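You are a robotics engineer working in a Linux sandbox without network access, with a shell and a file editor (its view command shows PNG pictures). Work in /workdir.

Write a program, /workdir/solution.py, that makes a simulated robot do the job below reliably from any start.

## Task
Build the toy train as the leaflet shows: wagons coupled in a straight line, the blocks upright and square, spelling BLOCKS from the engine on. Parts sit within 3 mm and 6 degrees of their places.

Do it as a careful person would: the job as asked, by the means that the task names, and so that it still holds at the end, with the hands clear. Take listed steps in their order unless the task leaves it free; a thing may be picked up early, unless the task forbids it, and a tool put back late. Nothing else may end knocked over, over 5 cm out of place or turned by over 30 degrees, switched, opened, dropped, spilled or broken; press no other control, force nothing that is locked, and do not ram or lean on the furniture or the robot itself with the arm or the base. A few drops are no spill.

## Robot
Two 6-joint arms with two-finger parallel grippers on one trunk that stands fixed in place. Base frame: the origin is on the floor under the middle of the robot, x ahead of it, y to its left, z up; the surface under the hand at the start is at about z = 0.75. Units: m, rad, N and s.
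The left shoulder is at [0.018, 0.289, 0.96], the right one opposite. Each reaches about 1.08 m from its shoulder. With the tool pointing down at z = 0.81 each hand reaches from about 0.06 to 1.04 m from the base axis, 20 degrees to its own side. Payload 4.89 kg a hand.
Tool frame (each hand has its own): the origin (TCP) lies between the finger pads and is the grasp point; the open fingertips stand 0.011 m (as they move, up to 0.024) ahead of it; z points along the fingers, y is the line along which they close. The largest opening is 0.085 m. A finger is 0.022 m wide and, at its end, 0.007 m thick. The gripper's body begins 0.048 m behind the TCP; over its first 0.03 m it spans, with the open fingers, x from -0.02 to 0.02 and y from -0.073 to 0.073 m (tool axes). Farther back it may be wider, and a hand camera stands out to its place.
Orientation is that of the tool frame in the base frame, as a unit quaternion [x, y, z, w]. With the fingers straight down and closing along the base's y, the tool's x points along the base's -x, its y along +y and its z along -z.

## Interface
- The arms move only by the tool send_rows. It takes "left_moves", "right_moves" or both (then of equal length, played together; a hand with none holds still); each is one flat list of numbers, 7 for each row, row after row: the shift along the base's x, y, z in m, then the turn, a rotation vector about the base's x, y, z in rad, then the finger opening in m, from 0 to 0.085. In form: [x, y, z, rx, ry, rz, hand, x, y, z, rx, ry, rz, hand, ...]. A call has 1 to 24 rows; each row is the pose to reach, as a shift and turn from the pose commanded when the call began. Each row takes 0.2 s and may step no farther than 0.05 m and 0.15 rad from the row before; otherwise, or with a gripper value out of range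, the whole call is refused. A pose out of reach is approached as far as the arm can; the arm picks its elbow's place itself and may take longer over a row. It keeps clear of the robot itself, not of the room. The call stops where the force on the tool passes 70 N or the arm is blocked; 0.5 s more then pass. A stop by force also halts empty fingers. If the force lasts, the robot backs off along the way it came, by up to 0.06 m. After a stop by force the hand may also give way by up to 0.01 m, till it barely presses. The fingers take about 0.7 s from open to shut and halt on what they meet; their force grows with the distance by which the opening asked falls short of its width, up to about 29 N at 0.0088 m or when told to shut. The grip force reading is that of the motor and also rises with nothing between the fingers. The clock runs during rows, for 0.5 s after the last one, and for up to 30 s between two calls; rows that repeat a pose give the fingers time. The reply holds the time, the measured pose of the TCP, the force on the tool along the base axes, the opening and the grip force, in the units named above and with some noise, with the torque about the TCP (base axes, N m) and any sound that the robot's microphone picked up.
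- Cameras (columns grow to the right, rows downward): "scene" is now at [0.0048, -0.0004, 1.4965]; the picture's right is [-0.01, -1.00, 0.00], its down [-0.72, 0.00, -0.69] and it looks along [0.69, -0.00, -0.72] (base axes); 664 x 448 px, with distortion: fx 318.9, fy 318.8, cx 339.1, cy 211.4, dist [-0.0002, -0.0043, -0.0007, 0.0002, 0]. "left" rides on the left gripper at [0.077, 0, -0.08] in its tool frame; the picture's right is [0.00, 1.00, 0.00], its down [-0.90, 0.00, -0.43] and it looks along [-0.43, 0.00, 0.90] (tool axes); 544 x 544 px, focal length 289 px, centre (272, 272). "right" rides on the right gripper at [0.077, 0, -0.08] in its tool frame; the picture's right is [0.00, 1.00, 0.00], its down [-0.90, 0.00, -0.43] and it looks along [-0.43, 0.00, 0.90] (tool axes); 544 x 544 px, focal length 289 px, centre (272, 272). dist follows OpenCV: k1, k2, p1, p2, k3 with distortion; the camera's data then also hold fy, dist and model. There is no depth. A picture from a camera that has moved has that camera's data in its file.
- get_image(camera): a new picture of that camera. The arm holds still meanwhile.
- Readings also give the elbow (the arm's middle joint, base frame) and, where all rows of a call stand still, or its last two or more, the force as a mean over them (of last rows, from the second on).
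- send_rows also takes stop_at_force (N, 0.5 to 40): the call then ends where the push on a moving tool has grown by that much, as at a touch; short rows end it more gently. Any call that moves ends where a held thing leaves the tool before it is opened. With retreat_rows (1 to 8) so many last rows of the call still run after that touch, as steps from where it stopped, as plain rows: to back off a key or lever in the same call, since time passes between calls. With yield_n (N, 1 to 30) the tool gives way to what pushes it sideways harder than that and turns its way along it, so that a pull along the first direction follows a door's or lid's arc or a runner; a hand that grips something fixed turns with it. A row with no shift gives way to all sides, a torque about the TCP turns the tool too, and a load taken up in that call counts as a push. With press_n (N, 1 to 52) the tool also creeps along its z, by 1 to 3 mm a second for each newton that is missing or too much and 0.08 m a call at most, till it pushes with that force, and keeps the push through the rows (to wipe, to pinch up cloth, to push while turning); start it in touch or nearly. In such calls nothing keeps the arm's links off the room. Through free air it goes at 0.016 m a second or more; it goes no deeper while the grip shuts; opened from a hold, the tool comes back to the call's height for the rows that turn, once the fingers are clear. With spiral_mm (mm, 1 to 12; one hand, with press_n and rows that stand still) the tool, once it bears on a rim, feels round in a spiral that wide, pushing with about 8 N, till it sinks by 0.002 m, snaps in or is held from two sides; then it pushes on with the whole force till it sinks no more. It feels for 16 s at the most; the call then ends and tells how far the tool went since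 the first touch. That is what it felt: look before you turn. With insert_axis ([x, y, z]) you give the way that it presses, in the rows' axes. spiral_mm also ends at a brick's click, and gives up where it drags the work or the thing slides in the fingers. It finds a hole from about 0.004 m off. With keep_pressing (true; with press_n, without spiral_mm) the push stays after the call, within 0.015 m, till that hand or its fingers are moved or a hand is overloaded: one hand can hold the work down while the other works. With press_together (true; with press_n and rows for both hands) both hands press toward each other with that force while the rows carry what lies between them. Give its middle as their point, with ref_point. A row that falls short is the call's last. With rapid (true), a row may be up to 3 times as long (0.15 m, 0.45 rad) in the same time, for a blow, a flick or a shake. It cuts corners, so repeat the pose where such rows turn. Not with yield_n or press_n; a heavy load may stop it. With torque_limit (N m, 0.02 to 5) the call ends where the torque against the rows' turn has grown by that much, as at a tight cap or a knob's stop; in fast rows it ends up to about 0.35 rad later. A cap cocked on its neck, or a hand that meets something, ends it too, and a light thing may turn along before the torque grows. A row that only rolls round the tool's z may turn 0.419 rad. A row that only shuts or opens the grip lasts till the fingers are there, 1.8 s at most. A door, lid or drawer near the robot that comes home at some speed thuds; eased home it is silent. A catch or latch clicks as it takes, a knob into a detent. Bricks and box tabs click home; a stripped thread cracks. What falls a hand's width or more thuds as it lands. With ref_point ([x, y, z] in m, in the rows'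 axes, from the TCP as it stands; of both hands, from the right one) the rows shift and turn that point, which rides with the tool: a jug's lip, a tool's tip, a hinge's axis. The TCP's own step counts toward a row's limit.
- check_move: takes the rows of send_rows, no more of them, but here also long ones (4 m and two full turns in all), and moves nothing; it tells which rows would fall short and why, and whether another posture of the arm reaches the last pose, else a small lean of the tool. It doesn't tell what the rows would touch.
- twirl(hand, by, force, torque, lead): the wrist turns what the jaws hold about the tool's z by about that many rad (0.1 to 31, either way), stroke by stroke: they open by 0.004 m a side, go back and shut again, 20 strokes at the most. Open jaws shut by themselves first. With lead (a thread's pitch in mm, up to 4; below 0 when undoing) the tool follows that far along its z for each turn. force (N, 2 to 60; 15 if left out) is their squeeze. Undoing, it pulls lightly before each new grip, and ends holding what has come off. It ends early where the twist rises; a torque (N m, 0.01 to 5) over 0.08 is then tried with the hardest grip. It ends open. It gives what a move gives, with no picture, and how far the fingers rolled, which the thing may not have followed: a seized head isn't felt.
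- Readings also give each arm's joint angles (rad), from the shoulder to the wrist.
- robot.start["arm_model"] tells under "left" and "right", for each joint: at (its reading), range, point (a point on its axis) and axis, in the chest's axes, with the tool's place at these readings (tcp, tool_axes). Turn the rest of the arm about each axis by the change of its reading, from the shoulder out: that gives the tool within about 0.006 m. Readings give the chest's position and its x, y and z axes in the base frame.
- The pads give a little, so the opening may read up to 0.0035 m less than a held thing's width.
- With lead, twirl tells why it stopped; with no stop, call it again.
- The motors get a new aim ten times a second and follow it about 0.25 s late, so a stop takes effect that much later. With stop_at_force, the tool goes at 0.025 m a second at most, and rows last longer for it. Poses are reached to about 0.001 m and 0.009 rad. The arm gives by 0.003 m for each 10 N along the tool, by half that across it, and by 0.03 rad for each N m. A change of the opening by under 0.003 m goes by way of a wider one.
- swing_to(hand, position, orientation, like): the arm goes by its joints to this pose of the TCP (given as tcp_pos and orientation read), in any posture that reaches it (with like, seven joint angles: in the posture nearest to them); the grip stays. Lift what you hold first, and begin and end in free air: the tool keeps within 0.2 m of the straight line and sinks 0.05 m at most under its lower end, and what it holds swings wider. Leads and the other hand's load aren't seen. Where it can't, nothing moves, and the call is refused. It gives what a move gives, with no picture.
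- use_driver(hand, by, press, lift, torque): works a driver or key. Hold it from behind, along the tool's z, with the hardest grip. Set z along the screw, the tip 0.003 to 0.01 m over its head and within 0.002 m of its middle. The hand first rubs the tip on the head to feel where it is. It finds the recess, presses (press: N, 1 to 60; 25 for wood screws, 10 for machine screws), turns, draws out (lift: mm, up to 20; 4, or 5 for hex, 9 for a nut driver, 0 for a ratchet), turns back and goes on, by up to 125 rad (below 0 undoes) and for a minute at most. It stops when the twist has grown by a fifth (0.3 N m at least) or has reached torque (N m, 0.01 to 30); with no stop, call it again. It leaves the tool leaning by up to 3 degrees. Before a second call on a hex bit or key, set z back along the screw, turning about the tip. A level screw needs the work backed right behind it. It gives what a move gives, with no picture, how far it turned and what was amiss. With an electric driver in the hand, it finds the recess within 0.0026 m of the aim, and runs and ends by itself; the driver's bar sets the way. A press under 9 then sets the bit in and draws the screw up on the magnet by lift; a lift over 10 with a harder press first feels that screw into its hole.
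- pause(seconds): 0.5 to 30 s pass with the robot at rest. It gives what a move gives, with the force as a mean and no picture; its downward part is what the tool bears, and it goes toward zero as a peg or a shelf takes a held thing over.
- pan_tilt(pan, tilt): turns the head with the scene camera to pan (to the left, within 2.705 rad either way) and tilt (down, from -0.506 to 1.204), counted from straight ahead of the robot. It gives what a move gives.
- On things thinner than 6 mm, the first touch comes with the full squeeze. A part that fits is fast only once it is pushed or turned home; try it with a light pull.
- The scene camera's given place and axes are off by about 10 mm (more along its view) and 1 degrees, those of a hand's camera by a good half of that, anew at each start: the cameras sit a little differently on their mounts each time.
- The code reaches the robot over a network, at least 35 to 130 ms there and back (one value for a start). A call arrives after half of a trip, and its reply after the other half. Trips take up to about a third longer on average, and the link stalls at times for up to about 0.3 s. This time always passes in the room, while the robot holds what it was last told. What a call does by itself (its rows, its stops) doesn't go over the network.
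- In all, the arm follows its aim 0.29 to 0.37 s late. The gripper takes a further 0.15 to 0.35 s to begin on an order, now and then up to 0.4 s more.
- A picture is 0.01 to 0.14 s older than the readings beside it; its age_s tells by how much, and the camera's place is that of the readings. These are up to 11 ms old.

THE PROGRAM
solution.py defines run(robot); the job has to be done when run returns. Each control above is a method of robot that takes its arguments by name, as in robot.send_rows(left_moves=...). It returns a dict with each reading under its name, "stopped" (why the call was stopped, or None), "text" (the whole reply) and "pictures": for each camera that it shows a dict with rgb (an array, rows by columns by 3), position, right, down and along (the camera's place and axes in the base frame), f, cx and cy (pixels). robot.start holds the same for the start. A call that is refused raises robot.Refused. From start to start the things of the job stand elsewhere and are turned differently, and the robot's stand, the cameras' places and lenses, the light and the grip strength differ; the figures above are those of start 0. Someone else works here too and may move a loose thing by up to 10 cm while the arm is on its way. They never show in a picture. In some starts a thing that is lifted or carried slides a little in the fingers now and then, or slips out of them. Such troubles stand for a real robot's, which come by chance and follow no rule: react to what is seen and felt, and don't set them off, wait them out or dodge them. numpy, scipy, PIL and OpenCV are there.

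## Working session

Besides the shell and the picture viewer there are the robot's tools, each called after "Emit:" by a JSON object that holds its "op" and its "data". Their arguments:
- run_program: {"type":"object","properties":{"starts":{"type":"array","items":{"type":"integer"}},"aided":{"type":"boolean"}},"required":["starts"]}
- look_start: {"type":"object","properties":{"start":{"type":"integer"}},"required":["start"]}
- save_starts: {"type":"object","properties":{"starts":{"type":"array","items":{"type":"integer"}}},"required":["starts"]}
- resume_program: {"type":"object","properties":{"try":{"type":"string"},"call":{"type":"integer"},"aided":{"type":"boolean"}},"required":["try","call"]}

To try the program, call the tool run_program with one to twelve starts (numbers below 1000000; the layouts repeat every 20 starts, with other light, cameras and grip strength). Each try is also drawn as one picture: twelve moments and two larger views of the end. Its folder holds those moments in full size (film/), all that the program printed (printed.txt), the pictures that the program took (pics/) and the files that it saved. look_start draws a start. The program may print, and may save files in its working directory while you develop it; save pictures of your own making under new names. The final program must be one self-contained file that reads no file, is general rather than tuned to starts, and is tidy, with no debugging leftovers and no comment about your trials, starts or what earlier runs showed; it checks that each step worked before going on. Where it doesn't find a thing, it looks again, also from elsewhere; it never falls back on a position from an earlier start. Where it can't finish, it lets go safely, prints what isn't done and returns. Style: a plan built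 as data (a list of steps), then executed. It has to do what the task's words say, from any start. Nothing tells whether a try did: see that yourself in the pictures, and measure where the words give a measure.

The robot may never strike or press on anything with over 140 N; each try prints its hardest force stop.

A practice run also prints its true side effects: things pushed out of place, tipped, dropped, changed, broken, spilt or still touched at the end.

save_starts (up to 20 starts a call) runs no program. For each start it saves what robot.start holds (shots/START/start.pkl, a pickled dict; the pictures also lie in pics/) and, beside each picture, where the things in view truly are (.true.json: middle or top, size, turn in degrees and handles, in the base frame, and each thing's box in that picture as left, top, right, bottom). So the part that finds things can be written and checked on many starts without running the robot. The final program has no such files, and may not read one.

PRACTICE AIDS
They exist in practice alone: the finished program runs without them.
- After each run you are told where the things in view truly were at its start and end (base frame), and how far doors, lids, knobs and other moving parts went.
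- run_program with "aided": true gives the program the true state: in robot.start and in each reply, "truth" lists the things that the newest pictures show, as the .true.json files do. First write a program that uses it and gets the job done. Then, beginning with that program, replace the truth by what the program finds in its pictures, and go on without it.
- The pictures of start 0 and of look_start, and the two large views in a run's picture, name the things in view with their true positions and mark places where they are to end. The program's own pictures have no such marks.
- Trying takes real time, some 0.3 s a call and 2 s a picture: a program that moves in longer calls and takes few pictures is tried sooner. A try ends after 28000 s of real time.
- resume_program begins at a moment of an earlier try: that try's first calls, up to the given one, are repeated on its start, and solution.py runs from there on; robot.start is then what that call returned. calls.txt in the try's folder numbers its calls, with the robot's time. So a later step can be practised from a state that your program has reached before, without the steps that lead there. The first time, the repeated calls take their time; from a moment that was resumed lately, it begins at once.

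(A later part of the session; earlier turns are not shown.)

```bash
cd /workdir && ls && ls runs | tail -20 && wc -l src/*.py && cat dev/x_log.py && cat dev/x_drop.py dev/x_topple.py
```

```text
build.sh
dev
pics
runs
shots
solution.py
src
src_v1
src_v2
src_v3
src_v4
start0
truth.py
xlib.py
013_start104
013_start112
013_start114
013_start115
013_start136
014_start109
014_start117
014_start118
014_start119
015_start0
020_start119
020_start237
020_start258
020_start264
020_start266
020_start269
021_start220
021_start223
021_start241
021_start251
  273 src/a_geometry.py
  475 src/b_vision.py
  147 src/c_arm.py
  278 src/d_scene.py
  280 src/e_planner.py
  452 src/f_builder.py
 1905 total


import pickle, time, traceback
np.set_printoptions(suppress=True, linewidth=200)
LOGF = open('log.txt', 'w'); PICS = []; SCORES = []
def log(*a): print(*a, file=LOGF, flush=True)
_judge = judge
def judge(*a):
    r = _judge(*a); SCORES.append(r and round(r, 2)); return r
def wrap(cls, name, before=None, after=None):
    f = getattr(cls, name)
    def g(self, *a, **k):
        c = before(self, *a, **k) if before else None
        r = f(self, *a, **k)
        if after: after(self, r, c, *a, **k)
        return r
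    setattr(cls, name, g)
def _send(s, r, c, poses, **o):
    F = np.array(s.reply[s.name + '_contact_force'])
    e = np.linalg.norm((poses[-1] - s.tool)[:3, 3]) / MM
    if r or abs(F).max() > 3 or e > 5: log('   send', 'err %.1f' % e, s.name, 't=%.0f' % s.reply['time'], 'z %.4f' % s.tool[2, 3], 'F', F, 'w', s.width, (r or '')[:75])
wrap(Arm, 'send', after=_send)
wrap(Arm, 'set_fingers', after=lambda s, r, c, o: log('   fingers %.4f -> %.4f' % (o, s.width), s.reply[s.name + '_contact_force']))
wrap(Scene, 'track', lambda s, n, v: (SCORES.clear(), s.poses[n])[1], lambda s, r, c, n, v: v and log('   track', n, r, SCORES, twist_between(SHAPES[n], c, s.poses[n]).round(1), len(v)))
wrap(Scene, 'find', lambda s, *a: (SCORES.clear(), time.process_time())[1], lambda s, r, c, n, o, t: log('   find', n, t, '%.0fs' % (time.process_time() - c), len(SCORES), max([x or 0 for x in SCORES] + [0]), n in s.poses and (s.centre(n).round(4).tolist(), round(yaw_of(s.poses[n]) / DEG, 1), s.poses[n][2, :3].round(2).tolist())))
def _grip(s, r, c, arm, view):
    log('   grip', arm.held, SCORES, twist_between(SHAPES[arm.held], c, arm.grip).round(1), 'w', arm.width)
wrap(Builder, 'measure_grip', lambda s, arm, view: (SCORES.clear(), arm.grip)[1], _grip)
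def _look(s, v, c, arm):
    PICS.append(dict(image=np.uint8(v.image), given=v.given, pose=v.pose, hand=v.hand, width=arm.width, held=arm.held, grip=arm.grip, poses=dict(s.scene.poses), board=s.scene.board, seats=dict(s.scene.seats), case=s.scene.case, colour=arm.colour, line=s.planner.line, focus=s.focus))
    log('  look %d' % (len(PICS) - 1), arm.name, 't=%.0f' % arm.reply['time'])
    p = PICS[-1]; p['image'] = cv2.imencode('.png', p['image'])[1]
    pickle.dump(p, open('looks.pkl', 'ab')); p['image'] = None
wrap(Builder, 'look', after=_look)
def _pick(s, n, m):
    log('PICK', n, m.arm.name, 'cost %.1f' % m.cost, 'arrives' if m.arrives else 'STAGE %s' % m.target[:3, 3].round(3), 'tilts %.0f %.0f' % (angle_between((s.scene.poses[n] @ m.hold)[:3, 2], -UP) / DEG, angle_between((m.target @ m.hold)[:3, 2], -UP) / DEG), 'at', s.scene.centre(n).round(4))
wrap(Builder, 'grasp', _pick, lambda s, r, c, n, m: log('   grasped off', twist_between(SHAPES[n], inverse(m.hold), inverse(m.arm.tool) @ SHAPES[n].nearest_twin(s.scene.poses[n], m.arm.tool @ r)).round(1)))
wrap(Builder, 'approach', after=lambda s, r, c, a, T, *f: log('   approach err', ((a.tool - T)[:3, 3] / MM).round(1), (rotvec_of(a.tool[:3, :3] @ T[:3, :3].T) / DEG).round(1)))
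wrap(Builder, 'put', lambda s, m, st=None: log(' PUT'))
wrap(Builder, 'release', lambda s, a, o: a.held and log('   release; off', twist_between(SHAPES[a.held], s.scene.poses[a.held], a.tool @ a.grip).round(1)))
wrap(Builder, 'recover', lambda s, **k: log('RECOVER', k))
wrap(Builder, 'inspect', lambda s, st: log('INSPECT'), lambda s, r, c, st: log('   out of line', [(t.part, round(out_of_line(s.scene.poses[t.part], s.goal(t)) / MM, 1)) for t in PLAN[-2:] if t.part in s.scene.poses and 'chassis' in s.scene.poses]))
wrap(Builder, 'straighten', lambda s, st: log('STRAIGHTEN', st.part))
_print = print
def print(*a, **k):
    _print(*a, **k)
    if 'file' not in k: _print('!!', *a, file=LOGF, flush=True)
_run = run
def run(robot):
    t = time.process_time()
    try: _run(robot)
    finally: log('cpu', time.process_time() - t)

# practice only: let carried parts go at random to exercise the recovery
RNG = np.random.default_rng(int(time.time())); DROPS = Counter()
MOST = {0: 2, 1: 0, 2: 1, 4: 1}; ODDS = {0: .9, 1: 0, 2: .3, 4: .1}
_travel = Builder.travel
def travel(self, arm, T):
    if not arm.held or DROPS[arm.held] >= MOST[SHAPES[arm.held].symmetry] or RNG.random() > ODDS[SHAPES[arm.held].symmetry]: return _travel(self, arm, T)
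    DROPS[arm.held] += 1
    way = self.planner.way(arm, T)
    poses = [P for A, B in zip((arm.tool, *way), way) for P in (*arm.between(A, B, 0.03), B)]
    k = max(0, len(poses) - int(RNG.integers(1, 9)))
    poses += [poses[-1]] * 3
    lead = max(0, k - 6)
    arm.send(poses[:lead])
    chunk = poses[lead:k + 4]; w = arm.width
    rows = [np.r_[P[:3, 3] - arm.tool[:3, 3], rotvec_of(P[:3, :3] @ arm.tool[:3, :3].T), arm.opening if lead + i < k else w + 0.006] for i, P in enumerate(chunk)]
    arm.reply = self.robot.send_rows(**{arm.name + '_moves': np.ravel(rows).tolist()})
    arm.set_fingers(arm.opening)
    raise Setback('practice drop of ' + arm.held)
Builder.travel = travel

# practice only: lay each vehicle over once
TOPPLED = set()
_transfer = Builder.transfer
def transfer(self, step):
    name = step.part
    if not SHAPES[name].is_vehicle or name in TOPPLED or name not in self.scene.poses: return _transfer(self, step)
    TOPPLED.add(name); sh = SHAPES[name]; s = int(RNG.integers(2))
    for R in [sh.rests[s], sh.rests[2 + s]][:1 + (name != 'wagon 1')]:
        places = self.planner.free_places(name, self.scene.centre(name), [turn(k * np.pi / 4 * UP) @ R for k in range(8)])
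        move = self.planner.transfer(name, self.scene.poses[name], places, {})
        if move is None or move.pick.in_the_way or move.put.in_the_way: break
        self.pick(name, move); self.put(move)
    self.scene.forget(name)
    raise Setback('practice topple of ' + name)
Builder.transfer = transfer
```

```bash
cd /workdir && cat src/c_arm.py
```

```text
# ---------------------------------------------------------------- the arms

DOWN = np.diag([-1.0, 1.0, -1.0])


class Setback(Exception):
    """Something did not go as meant; the step is tried again after a new look."""


class Impasse(Exception):
    """Trying again would not help."""


class Arm:
    """One arm: its reach, its moves, its fingers and its camera."""
    UPPER, FORE, LINK, TOOL, OFFSET = 0.425, 0.392, 0.1, 0.242, 0.133
    RADII = (0.045, 0.052, 0.049, 0.06)         # of the links, from the hand to the forearm
    ROLL_LIMIT, BEND_LIMIT, SWING_LIMIT = 2.9, 0.9, 1.05

    def __init__(self, robot, name):
        self.robot, self.name, self.reply = robot, name, robot.start
        self.side = 1 if name == "left" else -1
        self.base = np.add(robot.start["chest position"], robot.start["arm_model"][name]["point"][0])
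        self.opening = MAX_OPENING
        self.mount = np.eye(4)          # true camera pose in the reported one
        self.bias = np.eye(4)           # tool pose by the camera in the tool pose as read
        self.colour = None              # the board's colour in this camera
        self.held, self.grip = None, None       # the part in the fingers, its pose in the tool frame
        self.missed = []                # poses that the arm was sent to and did not reach
        self.home = pose((0.3, 0.42 * self.side, 1.12), DOWN)

    @property
    def reading(self):
        R = Rotation.from_quat(self.reply[self.name + "_orientation"]).as_matrix()
        return pose(self.reply[self.name + "_tcp_pos"], R)

    @property
    def tool(self):
        return self.reading @ self.bias

    @property
    def resting(self):
        return np.linalg.norm(self.tool[:3, 3] - self.home[:3, 3]) < 0.02

    @property
    def width(self):
        return float(np.clip(self.reply[self.name + "_width"], 0, MAX_OPENING))

    @property
    def is_squeezing(self):
        return self.width > self.opening + 0.003

    def wrist(self, point, axis):
        """The wrist's centre, the arm plane's radial and normal, and the last link's direction."""
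        centre = point - self.TOOL * axis
        away = centre - self.base
        heading = np.arctan2(away[1], away[0]) + self.side * np.arcsin(
            min(1.0, self.OFFSET / np.hypot(away[0], away[1])))
        radial = np.array([np.cos(heading), np.sin(heading), 0])
        normal = np.cross(UP, radial)
        return centre, radial, normal, unit(np.cross(axis, normal))

    def roll(self, T):
        """The last joint's angle at a pose."""
        link = self.wrist(T[:3, 3], T[:3, 2])[3]
        return float(np.arctan2(link @ T[:3, 1], -link @ T[:3, 0]))

    def rolled(self, point, axis, roll):
        x = turn(axis * roll) @ -self.wrist(point, axis)[3]
        return pose(point, np.c_[x, np.cross(axis, x), axis])

    def links(self, T):
        """Balls (x, y, z, radius) along the wrist and forearm; None if the pose is out of reach."""
        centre, radial, normal, link = self.wrist(T[:3, 3], T[:3, 2])
        bend = centre - self.LINK * link
        out, rise = (bend - self.base) @ radial, bend[2] - self.base[2]
        span = np.hypot(out, rise)
        if (out < 0.08 or not 0.25 < span < 0.803 or abs(self.roll(T)) > self.ROLL_LIMIT
                or self.side * T[:3, 2] @ normal > np.sin(self.BEND_LIMIT)
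                or -self.side * np.arctan2(radial[1], radial[0]) > self.SWING_LIMIT
                or any(is_near(T, P, 0.03, 15 * DEG) for P in self.missed)):
            return None
        lift = np.arctan2(rise, out) + np.arccos(
            (span ** 2 + self.UPPER ** 2 - self.FORE ** 2) / (2 * span * self.UPPER))
        elbow = self.base + self.UPPER * (np.cos(lift) * radial + np.sin(lift) * UP)
        chain = [T[:3, 3] - 0.16 * T[:3, 2], centre, bend, bend + self.side * 0.127 * normal, elbow]
        balls = np.vstack([np.linspace((*a, r), (*b, r), 8) for a, b, r in zip(chain, chain[1:], self.RADII)])
        other_home = self.home[:2, 3] * (1, -1)
        crowded = np.linalg.norm(np.vstack([balls[:, :2], T[:2, 3]]) - other_home, axis=1).min() < 0.22
        return None if crowded else balls

    def between(self, A, B, stride):
        """Poses from A to B in a straight line, each within one row's step of the last."""
        rolls, lean = (self.roll(A), self.roll(B)), swing(A[:3, 2], B[:3, 2])
        count = int(np.linalg.norm(B[:3, 3] - A[:3, 3]) / stride) + 1
        while True:
            poses = [self.rolled(A[:3, 3] + t * (B[:3, 3] - A[:3, 3]), turn(t * lean) @ A[:3, 2],
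                                 rolls[0] + t * (rolls[1] - rolls[0]))
                     for t in np.linspace(0, 1, count + 1)]
            most = max(np.linalg.norm(rotvec_of(Q[:3, :3] @ P[:3, :3].T)) for P, Q in zip(poses, poses[1:]))
            if most < 0.14 or count > 200:
                return poses[1:]
            count = int(count * most / 0.135) + 1

    def send(self, poses, **options):
        """Play poses as rows; returns why the arm stopped on the way, or None."""
        aim = self.tool
        for start in range(0, len(poses), 20):
            chunk = poses[start:start + 20]
            rows = [np.r_[T[:3, 3] - aim[:3, 3], rotvec_of(T[:3, :3] @ aim[:3, :3].T), self.opening]
                    for T in chunk]
            self.reply = self.robot.send_rows(**{self.name + "_moves": np.ravel(rows).tolist()}, **options)
            aim = chunk[-1]
            if self.reply["stopped"]:
                return self.reply["stopped"]
            if not is_near(aim, self.tool, 0.009, 4 * DEG):
                self.missed += [] if aim is self.home else [aim]
                return "fell short of its aim"
        return None

    def move(self, *waypoints, stride=None, **options):
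        stride = stride or (0.03 if self.held else 0.045)
        legs = zip((self.tool, *waypoints), waypoints)
        return self.send([T for A, B in legs for T in (*self.between(A, B, stride), B)], **options)

    def vantage(self, target, distance, bearing, slant):
        """A pose within reach from which the camera looks at a point, slanting towards the bearing."""
        R = turn(bearing * UP) @ turn((0, np.arccos(CAMERA[2, 2]) - slant, 0)) @ DOWN
        ideal = target - R @ (distance * CAMERA[:3, 2] + CAMERA[:3, 3])
        handy = np.array([0.45, 0.25 * self.side, ideal[2]])
        for share in np.linspace(0, 1, 17):
            T = pose(ideal + share * (handy - ideal), R)
            if self.links(T) is not None and T[0, 3] > 0.25:
                return T
        return None

    def set_fingers(self, opening):
        self.opening = float(np.clip(opening, 0, MAX_OPENING))
        return self.send([self.tool] * 2)

    def picture(self):
        picture = self.robot.get_image(camera=self.name)["pictures"][self.name]
        view = View(picture, self.name, self.width, self.mount)
        self.bias = inverse(self.reading) @ view.tool
        return view
```

```bash
cd /workdir && cat src/f_builder.py
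```

```text
# ---------------------------------------------------------------- the plan

@dataclass(frozen=True)
class Step:
    """One thing to do. A part's place is given in the frame of a vehicle, its host."""
    action: str
    part: str = ""
    host: str = ""
    x: float = 0                # the place along the host, mm
    z: float = 0                # the height of the part's underside there, mm
    entry: float = 0            # how far the part goes down over its peg or pin, mm

    def __str__(self):
        return f"{self.action} {self.part}".strip()


PLAN = [
    Step("survey"),
    Step("stand", "chassis"),
    Step("mount", "boiler", "chassis", x=-31, z=28, entry=52),
    Step("mount", "cab", "chassis", x=40, z=28, entry=56),
    Step("mount", "funnel", "chassis", x=-48, z=62, entry=18),
    Step("mount", "dome", "chassis", x=-14, z=62, entry=11),
    Step("mount", "roof", "chassis", x=40, z=74, entry=10),
    Step("couple", "wagon 1", "chassis", entry=16),
    Step("couple", "wagon 2", "wagon 1", entry=16),
    Step("mount", "block B", "wagon 1", x=-47, z=28, entry=28),
    Step("mount", "block L", "wagon 1", x=0, z=28, entry=28),
    Step("mount", "block O", "wagon 1", x=47, z=28, entry=28),
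    Step("mount", "block C", "wagon 2", x=-47, z=28, entry=28),
    Step("mount", "block K", "wagon 2", x=0, z=28, entry=28),
    Step("mount", "block S", "wagon 2", x=47, z=28, entry=28),
    Step("inspect"),
    Step("straighten", "wagon 1", "chassis", x=173),
    Step("straighten", "wagon 2", "chassis", x=346),
]
# Each hand's pictures of the work place: the point looked at (board frame, y towards the hand's
# side), and the bearing and slant of the look in degrees.
SURVEY = [(0.0, 0.24, 0, 15), (0.03, 0.02, -20, 42), (0.0, 0.28, 80, 32),
          (0.0, 0.04, -80, 34), (-0.08, 0.25, -140, 14), (0.08, 0.22, 25, 40)]
OUTER_PEGS = np.array([(-47, 0, 0), (47, 0, 0)]) * MM
TOUCH, DRAG = 6, 15             # N, at which a move stops in free air and while sliding a wagon
TRIES = 24                      # transfers and setbacks for one step


# ---------------------------------------------------------------- carrying it out

class Builder:
    """Carries out steps: looks, picks, puts, checks, and recovers from setbacks."""

    def __init__(self, robot):
        self.robot = robot
        self.arms = [Arm(robot, "left"), Arm(robot, "right")]
        self.scene = self.planner = None
        self.focus = None               # where the last thing was done
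        self.inspected = False          # nothing was handled since the train was looked over

    # ------------------------------------------------------------ moving and looking

    def travel(self, arm, T):
        """Bring a tool to a pose through free air, with the other arm out of the way."""
        for other in self.arms:
            if other is not arm and not other.resting:
                self.go(other, *self.planner.way(other, other.home))
        self.go(arm, *self.planner.way(arm, T))

    def go(self, arm, *waypoints, **options):
        stopped = arm.move(*waypoints, **options)
        if stopped:
            raise Setback(f"the {arm.name} arm {stopped}")

    def approach(self, arm, T, force=TOUCH):
        """Bring a tool exactly to a pose close by, ready to stop at a touch."""
        self.go(arm, T, stride=0.01, stop_at_force=force)

    def look(self, arm):
        view = arm.picture()
        arm.colour = view.board_colour(self.scene.board, arm.colour)
        if arm.colour is None:
            raise Setback(f"the {arm.name} camera does not see the board")
        view.classify(arm.colour)
        if arm.held:
            self.measure_grip(arm, view)
            view.mask_hand(placed(SHAPES[arm.held], view.tool @ arm.grip))
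        return view

    def measure_grip(self, arm, view):
        """See how the held part lies in the fingers now."""
        if not arm.is_squeezing:
            raise Setback(f"the {arm.held} slipped out of the fingers")
        shape, axes = SHAPES[arm.held], view.tool[:3, :3]
        expected = view.tool @ arm.grip
        T = fit(shape, expected, [view], [], stiffness((1, 0.4, 1, 0.6, 1, 0.6), axes), (5, 4, 3, 2, 2))
        score = judge(shape, T, [view], []) or 0
        if score < 0.85:
            slides = grid(np.arange(-14, 15, 2), [0], np.arange(-8, 21, 2), [0], np.arange(-36, 37, 6), [0])
            rough = best_twist(shape, expected, [view], [], slides @ np.kron(np.eye(2), axes.T))[1]
            for start in (expected, rough):
                slid = fit(shape, start, [view], [], stiffness((4, 0.4, 4, 0.6, 5, 0.6), axes), (9, 7, 5, 3, 2, 2))
                again = judge(shape, slid, [view], []) or 0
                if again > score + 0.12:
                    score, T = again, slid
        if score < 0.3:
            raise Setback(f"the {arm.held} is not seen in the fingers")
        arm.grip = inverse(view.tool) @ T
        self.scene.put(arm.held, T)

    def look_from(self, arm, target, distance, bearing, slant):
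        """A picture of a point, from farther off where there is no room; none if out of reach."""
        arm.opening = MAX_OPENING
        for farther in np.arange(0, 0.25, 0.03):
            T = arm.vantage(target, distance + farther, bearing * DEG * arm.side, slant * DEG)
            if T is not None and self.planner.is_clear(arm, T, 0.04):
                self.travel(arm, T)
                return [self.look(arm)]
        return []

    def look_everywhere(self, offset=(0, 0)):
        board = self.scene.board
        return [view for arm in self.arms for x, y, bearing, slant in SURVEY
                for view in self.look_from(arm, apply(board, (x + offset[0], (y + offset[1]) * arm.side, 0)),
                                           0.42, bearing, slant)]

    def look_around(self, point):
        """A few close pictures of one place."""
        arm = self.arm_for(point)
        return [view for bearing, slant in ((0, 20), (60, 35), (-50, 30))
                for view in self.look_from(arm, point, 0.3, bearing, slant)]

    def arm_for(self, point):
        return max(self.arms, key=lambda arm: arm.side * point[1] + 0.2 * (not arm.resting))

    def take_stock(self, views, near=None):
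        """Check the known parts against pictures, and search these for the missing ones."""
        scene = self.scene
        for name in SHAPES:
            if name in scene.poses and scene.track(name, nearest_views(views, scene.centre(name), 4)) is False:
                scene.forget(name)
        overhead = scene.overhead(views, near)
        for tumbled, name in itertools.product((False, True) if near is None else (True,), SHAPES):
            if name not in scene.poses:
                scene.find(name, overhead, tumbled)

    def confirm(self, name, views, complaint, host=None):
        """Refit a part, and before it the vehicle that it depends on; complain if it is gone."""
        scene = self.scene
        host = host or scene.host_of(name)
        if host:
            scene.track(host, views)
        if scene.track(name, views) is False:
            scene.forget(name)
            raise Setback(f"the {name} {complaint}")

    def search(self, names):
        """Look again, and from other places, until the named parts are known."""
        offsets = [(0, 0), (-0.14, 0.08), (0.06, -0.1)]
        while missing := [name for name in names if name not in self.scene.poses]:
            if not offsets:
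                raise Impasse("not found: " + ", ".join(missing))
            self.take_stock(self.look_everywhere(offsets.pop(0)))

    # ------------------------------------------------------------ picking and putting

    def grasp(self, name, move):
        """Close the fingers on a part; returns its pose in the tool frame."""
        arm, scene, shape = move.arm, self.scene, SHAPES[name]
        planned = scene.poses[name]
        self.focus, self.inspected = scene.centre(name), False
        arm.opening = move.pick.opening
        # The deck of a toppled vehicle overhangs its pegs, so the hand comes along its own axis.
        away = -(planned @ move.hold)[:3, 2] if shape.is_vehicle and planned[2, 2] < -0.3 else UP
        self.travel(arm, shifted(planned @ move.hold, HOVER * away))
        self.confirm(name, [self.look(arm)], "is not where it was")
        found = shape.nearest_twin(scene.poses[name], planned)
        if np.abs(twist_between(shape, planned, found)).max() > 5:
            raise Setback(f"the {name} has moved")
        for distance in (HOVER / 2, 0):
            self.approach(arm, shifted(found @ move.hold, distance * away))
        arm.set_fingers(move.width - 0.014)
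        if not -0.009 < arm.width - move.width < 0.0035:
            raise Setback(f"the fingers did not close on the {name}")
        # The pads centre and square the part, but leave it where it is along them.
        twist = twist_between(shape, inverse(move.hold), inverse(arm.tool) @ found)
        return twisted(shape, inverse(move.hold), twist * (1, 0, 1, 0, 1, 0))

    def pick(self, name, move):
        arm = move.arm
        arm.held, arm.grip = name, self.grasp(name, move)
        self.scene.put(name, arm.tool @ arm.grip)
        self.go(arm, shifted(arm.tool, HOVER * UP))
        self.look(arm)

    def put(self, move, step=None):
        """Set the held part down at the transfer's target, or at its place in the train."""
        arm, scene = move.arm, self.scene
        name, shape = arm.held, SHAPES[arm.held]
        entry, host = (step.entry * MM, step.host) if step else (0, "")

        def goal():
            T = shape.nearest_twin(self.goal(step), move.target) if host else move.target
            return shape.nearest_twin(T, T @ move.hold @ arm.grip) if shape.symmetry == 0 else T

        def tool_at(height):
            return shifted(goal() @ inverse(arm.grip), height * UP)

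        def is_lined_up():
            self.look(arm)
            error = twist_between(shape, scene.poses[name], shape.nearest_twin(goal(), scene.poses[name]))
            return np.hypot(*error[:2]) < 1.2 and np.abs(error[3:]).max() < 1.5

        hover = max(entry + 0.04, 0.06)
        self.travel(arm, tool_at(hover))
        self.focus = goal()[:3, 3]
        for _ in range(4):
            view = self.look(arm)
            if host and scene.track(host, [view]) is False:
                raise Setback(f"the {host} is not where it was")
            for _ in range(3 if host else 0):
                self.approach(arm, tool_at(entry + 0.006))
                if is_lined_up():
                    break
                self.go(arm, tool_at(entry + 0.018))
            arm.move(tool_at(entry + 0.003), tool_at(-0.003), stride=0.005, stop_at_force=TOUCH)
            if not arm.is_squeezing:
                raise Setback(f"the {name} slipped out of the fingers")
            if (arm.tool @ arm.grip)[2, 3] - goal()[2, 3] < (0.0025 if host else 0.006):
                break
            self.go(arm, shifted(arm.tool, (tool_at(hover)[2, 3] - arm.tool[2, 3]) * UP))
        else:
            raise Setback(f"the {name} does not go down to its place")
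        scene.put(name, goal(), None if shape.is_vehicle else host)
        self.release(arm, move.put.opening)
        self.confirm(name, [self.look(arm)], "did not stay where it was put", host)

    def release(self, arm, opening):
        arm.set_fingers(opening)
        arm.held = None
        self.go(arm, shifted(arm.tool, HOVER * UP))

    def set_aside(self, arm):
        """Put the held part down at a free place, as it lies in the fingers."""
        name, scene, planner = arm.held, self.scene, self.planner
        scene.put(name, arm.tool @ arm.grip)
        hold, options = inverse(arm.grip), []
        for cost, T in planner.stages(name):
            stance = planner.stance(arm, shifted(T @ hold, 0.003 * UP), arm.width, name)
            if stance:
                options.append((cost + stance.cost + abs(stance.roll - arm.roll(arm.tool)), T, stance))
        if not options:
            raise Impasse(f"there is no room for the {name}")
        _, T, stance = min(options, key=lambda option: option[0])
        self.travel(arm, shifted(T @ hold, 0.06 * UP))
        arm.move(shifted(T @ hold, -0.01 * UP), stride=0.005, stop_at_force=TOUCH)
        scene.put(name, T)
        self.release(arm, stance.opening)

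    def free_hands(self):
        """Get both hands empty, open and up."""
        scene = self.scene
        for arm in self.arms:
            if arm.held and not arm.is_squeezing:
                scene.forget(arm.held)
                arm.held, self.focus = None, np.r_[arm.tool[:2, 3], scene.board[2, 3]]
            if not arm.held and arm.is_squeezing:
                arm.set_fingers(arm.width + 0.016)
            if arm.tool[2, 3] < scene.board[2, 3] + 0.15:
                self.go(arm, shifted(arm.tool, (scene.board[2, 3] + 0.15 - arm.tool[2, 3]) * UP))
            if arm.held:
                self.set_aside(arm)

    def recover(self, thoroughly):
        """After a setback: free the hands and see how things now lie."""
        self.free_hands()
        if thoroughly:
            self.take_stock(self.look_everywhere())
        self.take_stock(self.look_around(self.focus), self.focus)

    # ------------------------------------------------------------ the steps

    def survey(self, step):
        """Find the board, calibrate the hand cameras on it, find the parts and choose the line."""
        views = [View(picture, None if camera == "scene" else camera)
                 for camera, picture in self.robot.start["pictures"].items()]
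        board = locate_board(views, TABLE + BOARD_THICKNESS)
        for pan, tilt in ((0, 0.9), (0.4, 0.7), (-0.4, 0.7)):
            if board is None:
                self.robot.pan_tilt(pan=pan, tilt=tilt)
                view = View(self.robot.get_image(camera="scene")["pictures"]["scene"])
                board = locate_board([view], TABLE + BOARD_THICKNESS)
        if board is None:
            raise Impasse("the work board is not in sight")
        self.scene, self.focus = Scene(board), board[:3, 3]
        self.planner = Planner(self.scene, self.arms)
        views = self.look_everywhere()
        self.scene.calibrate(views, self.arms, (24, 20, 14, 10, 6, 4, 3, 2))
        self.scene.measure_case(views)
        self.take_stock(views)
        self.scene.calibrate(views, self.arms, (3, 2, 1.5))
        self.planner.choose_line()

    def transfer(self, step):
        """Move a step's part nearer to its place, or else one part that hinders this."""
        name, scene, planner = step.part, self.scene, self.planner
        self.search([name, step.host] if step.host else [name])
        goal, move = self.goal(step), None
        hindering = [name] if scene.topmost(name) != name else []
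        if SHAPES[name].is_vehicle and not hindering:
            along = apply(inverse(planner.line) @ goal, SHAPES[name].vertices)[:, 0]
            hindering = planner.lane_users((along.min(), along.max())) + planner.cornered()
            hindering = [other for other in hindering if other != name]
        if not hindering:
            move = planner.route(name, goal)
        for _ in range(4):
            if move:
                hindering = sorted(move.pick.in_the_way | move.put.in_the_way)
            if not hindering:
                break
            moves = [(other, planner.park(other)) for other in map(scene.topmost, hindering)]
            name, move = min(moves, key=lambda item: item[1].cost if item[1] else np.inf)
            hindering = []
        if move is None:
            raise Setback(f"there is no way to take the {name}")
        self.pick(name, move)
        self.put(move, step if move.arrives else None)

    def inspect(self, step):
        """Look the whole train over."""
        points = [apply(self.planner.line, (x, 0, 0.03)) for x in (0.0, 0.173, 0.346)]
        points.sort(key=lambda point: self.arm_for(point).resting)
        self.take_stock([view for point in points for bearing in (-25, 40)
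                         for view in self.look_from(self.arm_for(point), point, 0.25, bearing, 30)])
        self.inspected = True

    def straighten(self, step):
        """Slide a coupled wagon into the engine's line without lifting it."""
        name, goal = step.part, self.goal(step)
        move = self.planner.transfer(name, self.scene.poses[name], [(0, goal)], {})
        if move is None:
            raise Setback(f"there is no way to take the {name}")
        arm, grip = move.arm, self.grasp(name, move)
        for _ in range(6):
            if out_of_line(arm.tool @ grip, goal) < 0.7 * MM:
                break
            self.approach(arm, goal @ inverse(grip), DRAG)
        self.scene.put(name, self.scene.levelled(WAGON, arm.tool @ grip))
        self.release(arm, move.put.opening)

    def goal(self, step):
        """Where a step's part belongs, given where its host stands."""
        if step.action == "stand":
            return self.planner.line
        host = self.scene.poses[step.host]
        if step.action == "couple":
            return level(*apply(host, PIN * (1, 1, 0)), yaw_of(self.planner.line)) @ level(*-RING[:2], 0)
        return host @ level(step.x * MM, 0, step.z * MM)

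    def is_done(self, step):
        if self.planner is None or self.planner.line is None:
            return False
        if not step.part:
            return step.action == "survey" or self.inspected
        if not {step.part, step.host or step.part} <= self.scene.poses.keys():
            return False
        shape, T, goal = SHAPES[step.part], self.scene.poses[step.part], self.goal(step)
        error = twist_between(shape, shape.nearest_twin(goal, T), T)
        shift, angle = np.linalg.norm(error[:3]), np.linalg.norm(error[3:])
        is_level = abs(error[2]) < 2 and np.hypot(*error[3:5]) < 2
        if step.action == "stand":
            is_loaded = bool(self.scene.load(step.part, T))
            return is_level and ((shift < 12 and angle < 4) or (is_loaded and self.planner.suits(T)))
        if step.action == "couple":
            return is_level and angle < 12 and np.linalg.norm(apply(T, RING) - apply(goal, RING)) < 4 * MM
        if step.action == "mount":
            return shift < 3 and angle < 4
        return out_of_line(T, goal) < 2 * MM

    def open_steps(self, plan):
        """The steps that are not done; what the others have built is to be left alone."""
        undone, built = [], set()
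        for step in plan:
            if not self.is_done(step):
                undone.append(step)
            elif step.part:
                built.add(step.part)
                if step.action == "stand":
                    self.planner.line = self.scene.poses[step.part]
                if step.action == "mount":
                    self.scene.put(step.part, self.scene.poses[step.part], step.host)
        if self.planner:
            self.planner.fixed = built
        return undone

    def carry_out(self, plan):
        """Work at the first open step until there is none."""
        actions = {"survey": self.survey, "stand": self.transfer, "mount": self.transfer,
                   "couple": self.transfer, "inspect": self.inspect, "straighten": self.straighten}
        tries, setbacks, finished, upset = Counter(), Counter(), set(), False
        while undone := self.open_steps(plan):
            step = undone[0]
            finished.update(plan[:plan.index(step)])
            tries[step] += 1
            if tries[step] > TRIES:
                raise Impasse(f"too many tries to {step}")
            try:
                if upset and step.action != "survey":
                    self.recover(thoroughly=setbacks[step] % 3 == 2)
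                    setbacks[step] += 1
                elif step in finished and not self.inspected:
                    finished.remove(step)           # no work is taken apart without a fresh look
                    self.inspect(step)
                else:
                    actions[step.action](step)
                upset = False
            except (Setback, self.robot.Refused) as setback:
                print(f"{step}: {setback}")
                upset = True

    def withdraw(self):
        """Leave the hands empty and clear; a part that can go nowhere else is lowered where it is."""
        for _ in range(3 if self.planner else 0):
            try:
                self.free_hands()
                for arm in self.arms:
                    if not arm.resting:
                        self.go(arm, *self.planner.way(arm, arm.home))
                return
            except (Setback, Impasse, self.robot.Refused) as setback:
                print(f"withdraw: {setback}")
            for arm in self.arms:
                if arm.held:
                    arm.move(shifted(arm.tool, (TABLE - arm.tool[2, 3]) * UP), stride=0.01, stop_at_force=TOUCH)
                    arm.set_fingers(arm.width + 0.016)
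                    arm.held = None


def out_of_line(T, goal):
    """How far a wagon's outer pegs stand beside their places."""
    return np.linalg.norm((apply(T, OUTER_PEGS) - apply(goal, OUTER_PEGS))[:, :2], axis=1).max()


def run(robot):
    builder = Builder(robot)
    try:
        builder.carry_out(PLAN)
    except Impasse as impasse:
        print(f"Giving up: {impasse}")
    finally:
        builder.withdraw()
    undone = builder.open_steps(PLAN)
    print("Not done: " + ", ".join(map(str, undone)) if undone else "The train is built.")
```

```bash
cd /workdir && cat src/e_planner.py
```

```text
# ---------------------------------------------------------------- choosing grips and places

TRAIN_SPAN = (-0.075, 0.445)        # from the engine's middle to both ends of the train
LANE = 0.06                         # half the width that is kept clear along the train
HOVER = 0.07
MIDDLE_PEG = 8                      # its index among a vehicle's solids


@lru_cache(maxsize=None)
def grips(shape):
    """The ways to hold a shape: tool poses in its frame, widths and costs."""
    if shape.symmetry == 0:
        closings = [turn(angle * DEG * UP)[:, 1] for angle in range(0, 360, 30)]
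    else:
        closings = [sign * axis for axis in np.eye(3) for sign in (1, -1)
                    if axis[1] or not shape.is_vehicle]
    body = np.vstack([solid.vertices for solid in shape.solids[:1 + (shape.symmetry == 0)]])
    all_round, from_above = (*range(0, 360, 15), 172.5, 187.5), np.arange(165, 196, 7.5)
    # What the fingers close on, its middle, their direction, its turns about that, and the cost.
    ways = [(body, shape.centre, closing, all_round, 0) for closing in closings]
    if shape.symmetry == 4:
        ways += [(body, shape.centre, corner, from_above, 20) for corner in unit(grid((1, -1), (1, -1), [0]))]
    if shape.is_vehicle:        # a toppled one is righted by the deck's edge and by its middle peg
        handle = shape.solids[MIDDLE_PEG]
        for sign, y in grid((1, -1), (-0.017, 0.017)):
            ways.append((body, shape.centre + (0, y, 0), sign * UP, (90, 270), 60))
        for closing in grid((1.0, -1.0), [0], [0]):
            ways.append((handle.vertices, np.r_[handle.centre[:2], 0.046], closing, all_round, 60))
    found = []
    for points, middle, closing, angles, cost in ways:
        width = np.ptp(points @ closing)
        for angle, short in itertools.product(angles, (0, 3, 6)):
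            along = turn(closing * angle * DEG) @ np.eye(3)[0 if closing[2] else 2]
            tool = pose(middle + along * ((shape.reach_in - short) * MM - fingertip(width)),
                        np.c_[np.cross(closing, along), closing, along])
            hand = apply(tool, gripper(round(width / MM) + 9)[1])
            if gap_to(hand, placed(shape, np.eye(4))) > 2 * MM:
                found.append((tool, width, cost + 0.1 * short ** 2 + 3 * (width > 0.06)))
    return tuple(np.array(column) for column in zip(*found))


@dataclass
class Stance:
    """What it takes to have the hand round a part at one place."""
    cost: float
    opening: float
    in_the_way: frozenset
    roll: float


@dataclass
class Transfer:
    """One pick and one put with the same grip."""
    cost: float
    arm: Arm
    hold: np.ndarray            # the tool's pose in the part's frame
    width: float
    pick: Stance
    put: Stance
    target: np.ndarray
    arrives: bool = False       # the target is the goal, not a place on the way


class Planner:
    """Finds grips, free places and clear ways in a scene."""

    def __init__(self, scene, arms):
        self.scene, self.arms = scene, arms
        self.line = None                # the engine's pose in the finished train
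        self.fixed = set()              # the parts that are built in

    def gaps(self, arm, tool, opening, name=None, cargo=np.zeros((0, 3))):
        """The room between an arm and everything but the named part; None if out of reach."""
        scene, balls = self.scene, arm.links(tool)
        if balls is None:
            return None
        points = np.vstack([apply(tool, gripper(round(opening / MM))[1]), cargo,
                            balls[:, :3] - np.outer(balls[:, 3], UP)])
        gaps = {"ground": (points[:, 2] - scene.ground(points)).min(),
                "furniture": min(scene.furniture_gap(points).min(),
                                 (scene.furniture_gap(balls[:, :3]) - balls[:, 3]).min())}
        low = points[points[:, 2] < scene.board[2, 3] + 0.125]
        for other in scene.poses.keys() - {name}:
            near = low[np.square(low - scene.centre(other)).sum(1) < (SHAPES[other].radius + 0.02) ** 2]
            if len(near):
                gaps[other] = gap_to(near, placed(SHAPES[other], scene.poses[other]))
        return gaps

    def stance(self, arm, tool, width, name):
        """The best finger opening for a grip at this pose; None if there is none."""
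        if arm.links(shifted(tool, (HOVER + 0.01) * UP)) is None:
            return None
        tips = apply(tool, grid((-0.011, 0.011), (-width / 2, width / 2), [fingertip(width)]))
        if (tips[:, 2] - self.scene.ground(tips)).min() < 1.5 * MM:
            return None
        awkward = 10 * max(0.0, -0.05 - arm.side * tool[1, 3]) + 2 * (abs(arm.roll(tool)) > 2.6)
        options = []
        for cost, margin in ((awkward, 0.018), (awkward + 2, 0.009)):
            opening = min(width + margin, MAX_OPENING)
            gaps = self.gaps(arm, tool, opening, name)
            if gaps is None:
                return None
            ground, furniture = gaps.pop("ground"), gaps.pop("furniture")
            touched = frozenset(other for other, gap in gaps.items() if gap < 2 * MM)
            if ground < 1.5 * MM or furniture < 0 or touched & self.fixed:
                continue
            tight = [max(0.0, 0.009 - gap) / 0.003 for other, gap in gaps.items()
                     if other not in self.fixed and other not in touched]
            cost += (40 * len(touched) + 100 * (furniture < 4 * MM)
                     + np.square(tight + [max(0.0, 0.024 - furniture) / 0.004]).sum())
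            options.append(Stance(cost, opening, touched, arm.roll(tool)))
            if cost < awkward + 2:
                break
        return min(options, key=lambda option: option.cost, default=None)

    def transfer(self, name, start, targets, known):
        """The cheapest transfer of a part from a pose to one of some (cost, pose) targets."""
        holds, widths, costs = grips(SHAPES[name])

        def leaning(T):
            tools = T @ holds
            tilt = np.arccos(np.clip(-tools[:, 2, 2], -1, 1)) / DEG
            return np.where((tilt < 62) & (np.abs(tools[:, 2, 1]) < 0.85), (tilt / 15) ** 2, np.inf)

        def stance(arm, T, index):
            tool = T @ holds[index]
            key = (arm, (tool.round(4) + 0.0).tobytes())
            if key not in known:
                known[key] = self.stance(arm, tool, widths[index], name)
            return known[key]

        floor = costs + leaning(start)
        bounds = np.array([extra + floor + leaning(T) + 1.5 * np.abs((T @ holds)[:, :3, 1] @ self.line[:3, 0])
                           for extra, T in targets]).ravel()
        best = None
        for k in np.argsort(bounds):
            if bounds[k] >= (best.cost if best else np.inf):
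                break
            target, index = targets[k // len(holds)][1], k % len(holds)
            for arm in self.arms:
                pick = stance(arm, start, index)
                put = pick and stance(arm, target, index)
                if put:
                    cost = (bounds[k] + pick.cost + put.cost + 0.4 * abs(put.roll - pick.roll)
                            + 0.15 * abs(pick.roll - arm.roll(arm.tool)) + 1.0 * arm.resting)
                    if best is None or cost < best.cost:
                        best = Transfer(cost, arm, holds[index], widths[index], pick, put, target)
        return best

    def in_lane(self, points, span=TRAIN_SPAN, line=None):
        local = apply(inverse(self.line if line is None else line), points)
        return ((np.abs(local[..., 1]) < LANE) & (local[..., 0] > span[0] - 0.015)
                & (local[..., 0] < span[1] + 0.015))

    def lane_users(self, span=TRAIN_SPAN, line=None):
        """The loose parts that lie in a stretch of the train's lane."""
        return [name for name, T in self.scene.poses.items() if name not in self.fixed
                and self.in_lane(apply(T, SHAPES[name].skin), span, line).any()]

    def cornered(self):
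        """The parts so close to the case that the train might bar the only way to them."""
        scene = self.scene
        return [name for name, T in scene.poses.items()
                if apply(inverse(scene.board) @ T, SHAPES[name].skin)[:, 1].max() > scene.case - 0.03]

    def suits(self, line):
        """Whether a train behind an engine at this pose would stand on the board and within reach."""
        corners = apply(line, grid(TRAIN_SPAN, (-0.036, 0.036), [0]))
        return ((np.abs(apply(inverse(self.scene.board), corners)[:, :2]) < BOARD_HALF).all()
                and np.abs(corners[:, 0] - 0.6).max() < 0.24 and self.scene.furniture_gap(corners).min() > 0.06)

    def choose_line(self):
        """Lay the train's lane along the board, where both arms reach it and little is in the way."""
        board = self.scene.board
        lines = [board @ level(x, y, 0, -np.pi / 2)
                 for x, y in grid(np.arange(-0.15, 0.06, 0.005), np.arange(0.06, 0.27, 0.02))]

        def effort(line):
            users = set(self.lane_users(line=line)) - {"chassis"}
            return (sum(1 + SHAPES[name].is_vehicle for name in users) + 4 * abs(line[1, 3] - 0.185)
                    + 2 * abs(line[0, 3] - 0.58) + 30 * max(0.0, line[0, 3] - 0.68))
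        self.line = min(lines, key=effort)

    def free_places(self, name, near, orientations):
        """For each orientation, the best spot to set a part down outside the lane, with its cost."""
        scene, shape, cell = self.scene, SHAPES[name], 0.005
        low, size = np.array([-0.5, -0.7]), (200, 280)
        cells = apply(scene.board, grid(low[0] + cell * np.arange(size[0]), low[1] + cell * np.arange(size[1]), [0]))
        free = np.uint8(scene.furniture_gap(cells) > 0.07).reshape(size)
        for other in scene.poses.keys() - {name}:
            at = (apply(inverse(scene.board) @ scene.poses[other], SHAPES[other].skin)[:, :2] - low) / cell
            free[tuple(np.clip(at.round().astype(int), 0, np.array(size) - 1).T)] = 0
        room = cv2.distanceTransform(free, cv2.DIST_L2, 5) * cell
        spots = apply(scene.board, grid(np.arange(-0.32, 0.16, 0.015), np.arange(-0.4, 0.38, 0.015), [0]))
        spots = spots[(spots[:, 0] > 0.36) & (spots[:, 0] < 0.8)]
        places = []
        for R in orientations:
            rest = resting(shape, R)
            outline = cv2.convexHull(np.float32(apply(rest, shape.vertices)[:, :2]))[:, 0]
            outline = np.vstack([apply(rest, shape.skin[::len(shape.skin) // 40 + 1]),
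                                 np.c_[outline, np.zeros(len(outline))]])
            points = spots[:, None] + outline
            local = apply(inverse(scene.board), points)[..., :2]
            rim = (np.abs(local) - BOARD_HALF).max(2)
            gap = sample(room, (local - low)[..., ::-1] / cell).min(1)
            cost = (8 * np.linalg.norm(spots - near, axis=1) + 2 * (rim.min(1) > 0)
                    + (np.maximum(0, 0.06 - gap) / 0.015) ** 2)
            cost[(gap < 0.015) | self.in_lane(points).any(1) | ((rim.max(1) > -0.004) & (rim.min(1) < 0.025))] = np.inf
            if np.isfinite(cost.min()):
                places.append((cost.min(), scene.grounded(shape, shifted(rest, spots[np.argmin(cost)]))))
        return places

    def stages(self, name):
        """Places at which to regrip a part or to leave it for later."""
        scene, shape = self.scene, SHAPES[name]
        now = scene.levelled(shape, scene.poses[name])[:3, :3]
        sides = [(0, np.eye(3))] + [(6, now)] * int(now[2, 2] < 0.9)
        if now[2, 2] < -0.4:
            lying = shape.rests[0] if shape.symmetry == 0 else LYING
            sides += [(3, lying @ turn(k * np.pi / 2 * UP)) for k in range(0, 4, 1 + shape.is_vehicle)]
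        middle = np.array([0.55, 0, scene.board[2, 3]])
        return [(cost + extra + penalty, T)
                for penalty, R in sides for extra, near in ((0, scene.centre(name)), (1, middle))
                for cost, T in self.free_places(name, near, [turn(k * np.pi / 4 * UP) @ R for k in range(8)])]

    def park(self, name):
        return self.transfer(name, self.scene.poses[name], self.stages(name), {})

    def route(self, name, goal):
        """The next transfer on a part's way to a goal, by way of regrips where need be."""
        start, known = self.scene.poses[name], {}
        onward = [(0, T) for T in SHAPES[name].twins(goal)]
        direct = self.transfer(name, start, onward, known)
        if direct:
            direct.arrives = True
            if direct.cost < 22:
                return direct
        stages = self.stages(name)
        for _ in range(3):
            moves = [(cost, T, self.transfer(name, T, onward, known)) for cost, T in stages]
            onward = [(0.3 * cost + move.cost + 8, T) for cost, T, move in moves if move]
            first = self.transfer(name, start, onward, known)
            if first or direct:
                return min(filter(None, (direct, first)), key=lambda move: move.cost)
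        return None

    def leeway(self, arm, T):
        """The gaps round an arm, with what it holds, at a pose; None if out of reach."""
        if not arm.held:
            return self.gaps(arm, T, arm.opening)
        return self.gaps(arm, T, arm.width, arm.held, apply(T @ arm.grip, SHAPES[arm.held].skin))

    def is_clear(self, arm, T, margin):
        gaps = self.leeway(arm, T)
        return gaps is not None and min(gaps.values()) > margin

    def way(self, arm, T):
        """Waypoints that take the tool to T: up, across as low as is clear, and down."""
        def raised(P, height):
            return shifted(P, max(0.0, height - P[2, 3]) * UP)

        def pulled_in(P, share):
            return shifted(P, share * (np.array([0.45, 0.2 * arm.side, P[2, 3]]) - P[:3, 3]))

        def is_free(points, margin):
            return all(self.is_clear(arm, P, margin)
                       for A, B in zip(points, points[1:]) for P in arm.between(A, B, 0.025))

        lowest, is_stranded = min(arm.tool[2, 3], T[2, 3]), arm.links(arm.tool) is None
        for height, share in sorted(itertools.product(np.arange(0, 0.3, 0.025), (0, 0.15, 0.5)),
                                    key=lambda item: item[0] + 0.8 * item[1]):
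            start, end = raised(arm.tool, lowest + height), raised(T, lowest + height)
            across = [pulled_in(start, share), pulled_in(end, share)]
            if (is_free(across, 0.014) and is_free([across[1], end, T], 0)
                    and (is_stranded or is_free([start, across[0]], 0))):
                points = [start, *across, end]
                return [P for P, Q in zip(points, points[1:] + [T]) if not np.allclose(P, Q, atol=1e-5)] + [T]
        raise Setback(f"the {arm.name} arm has no clear way")
```

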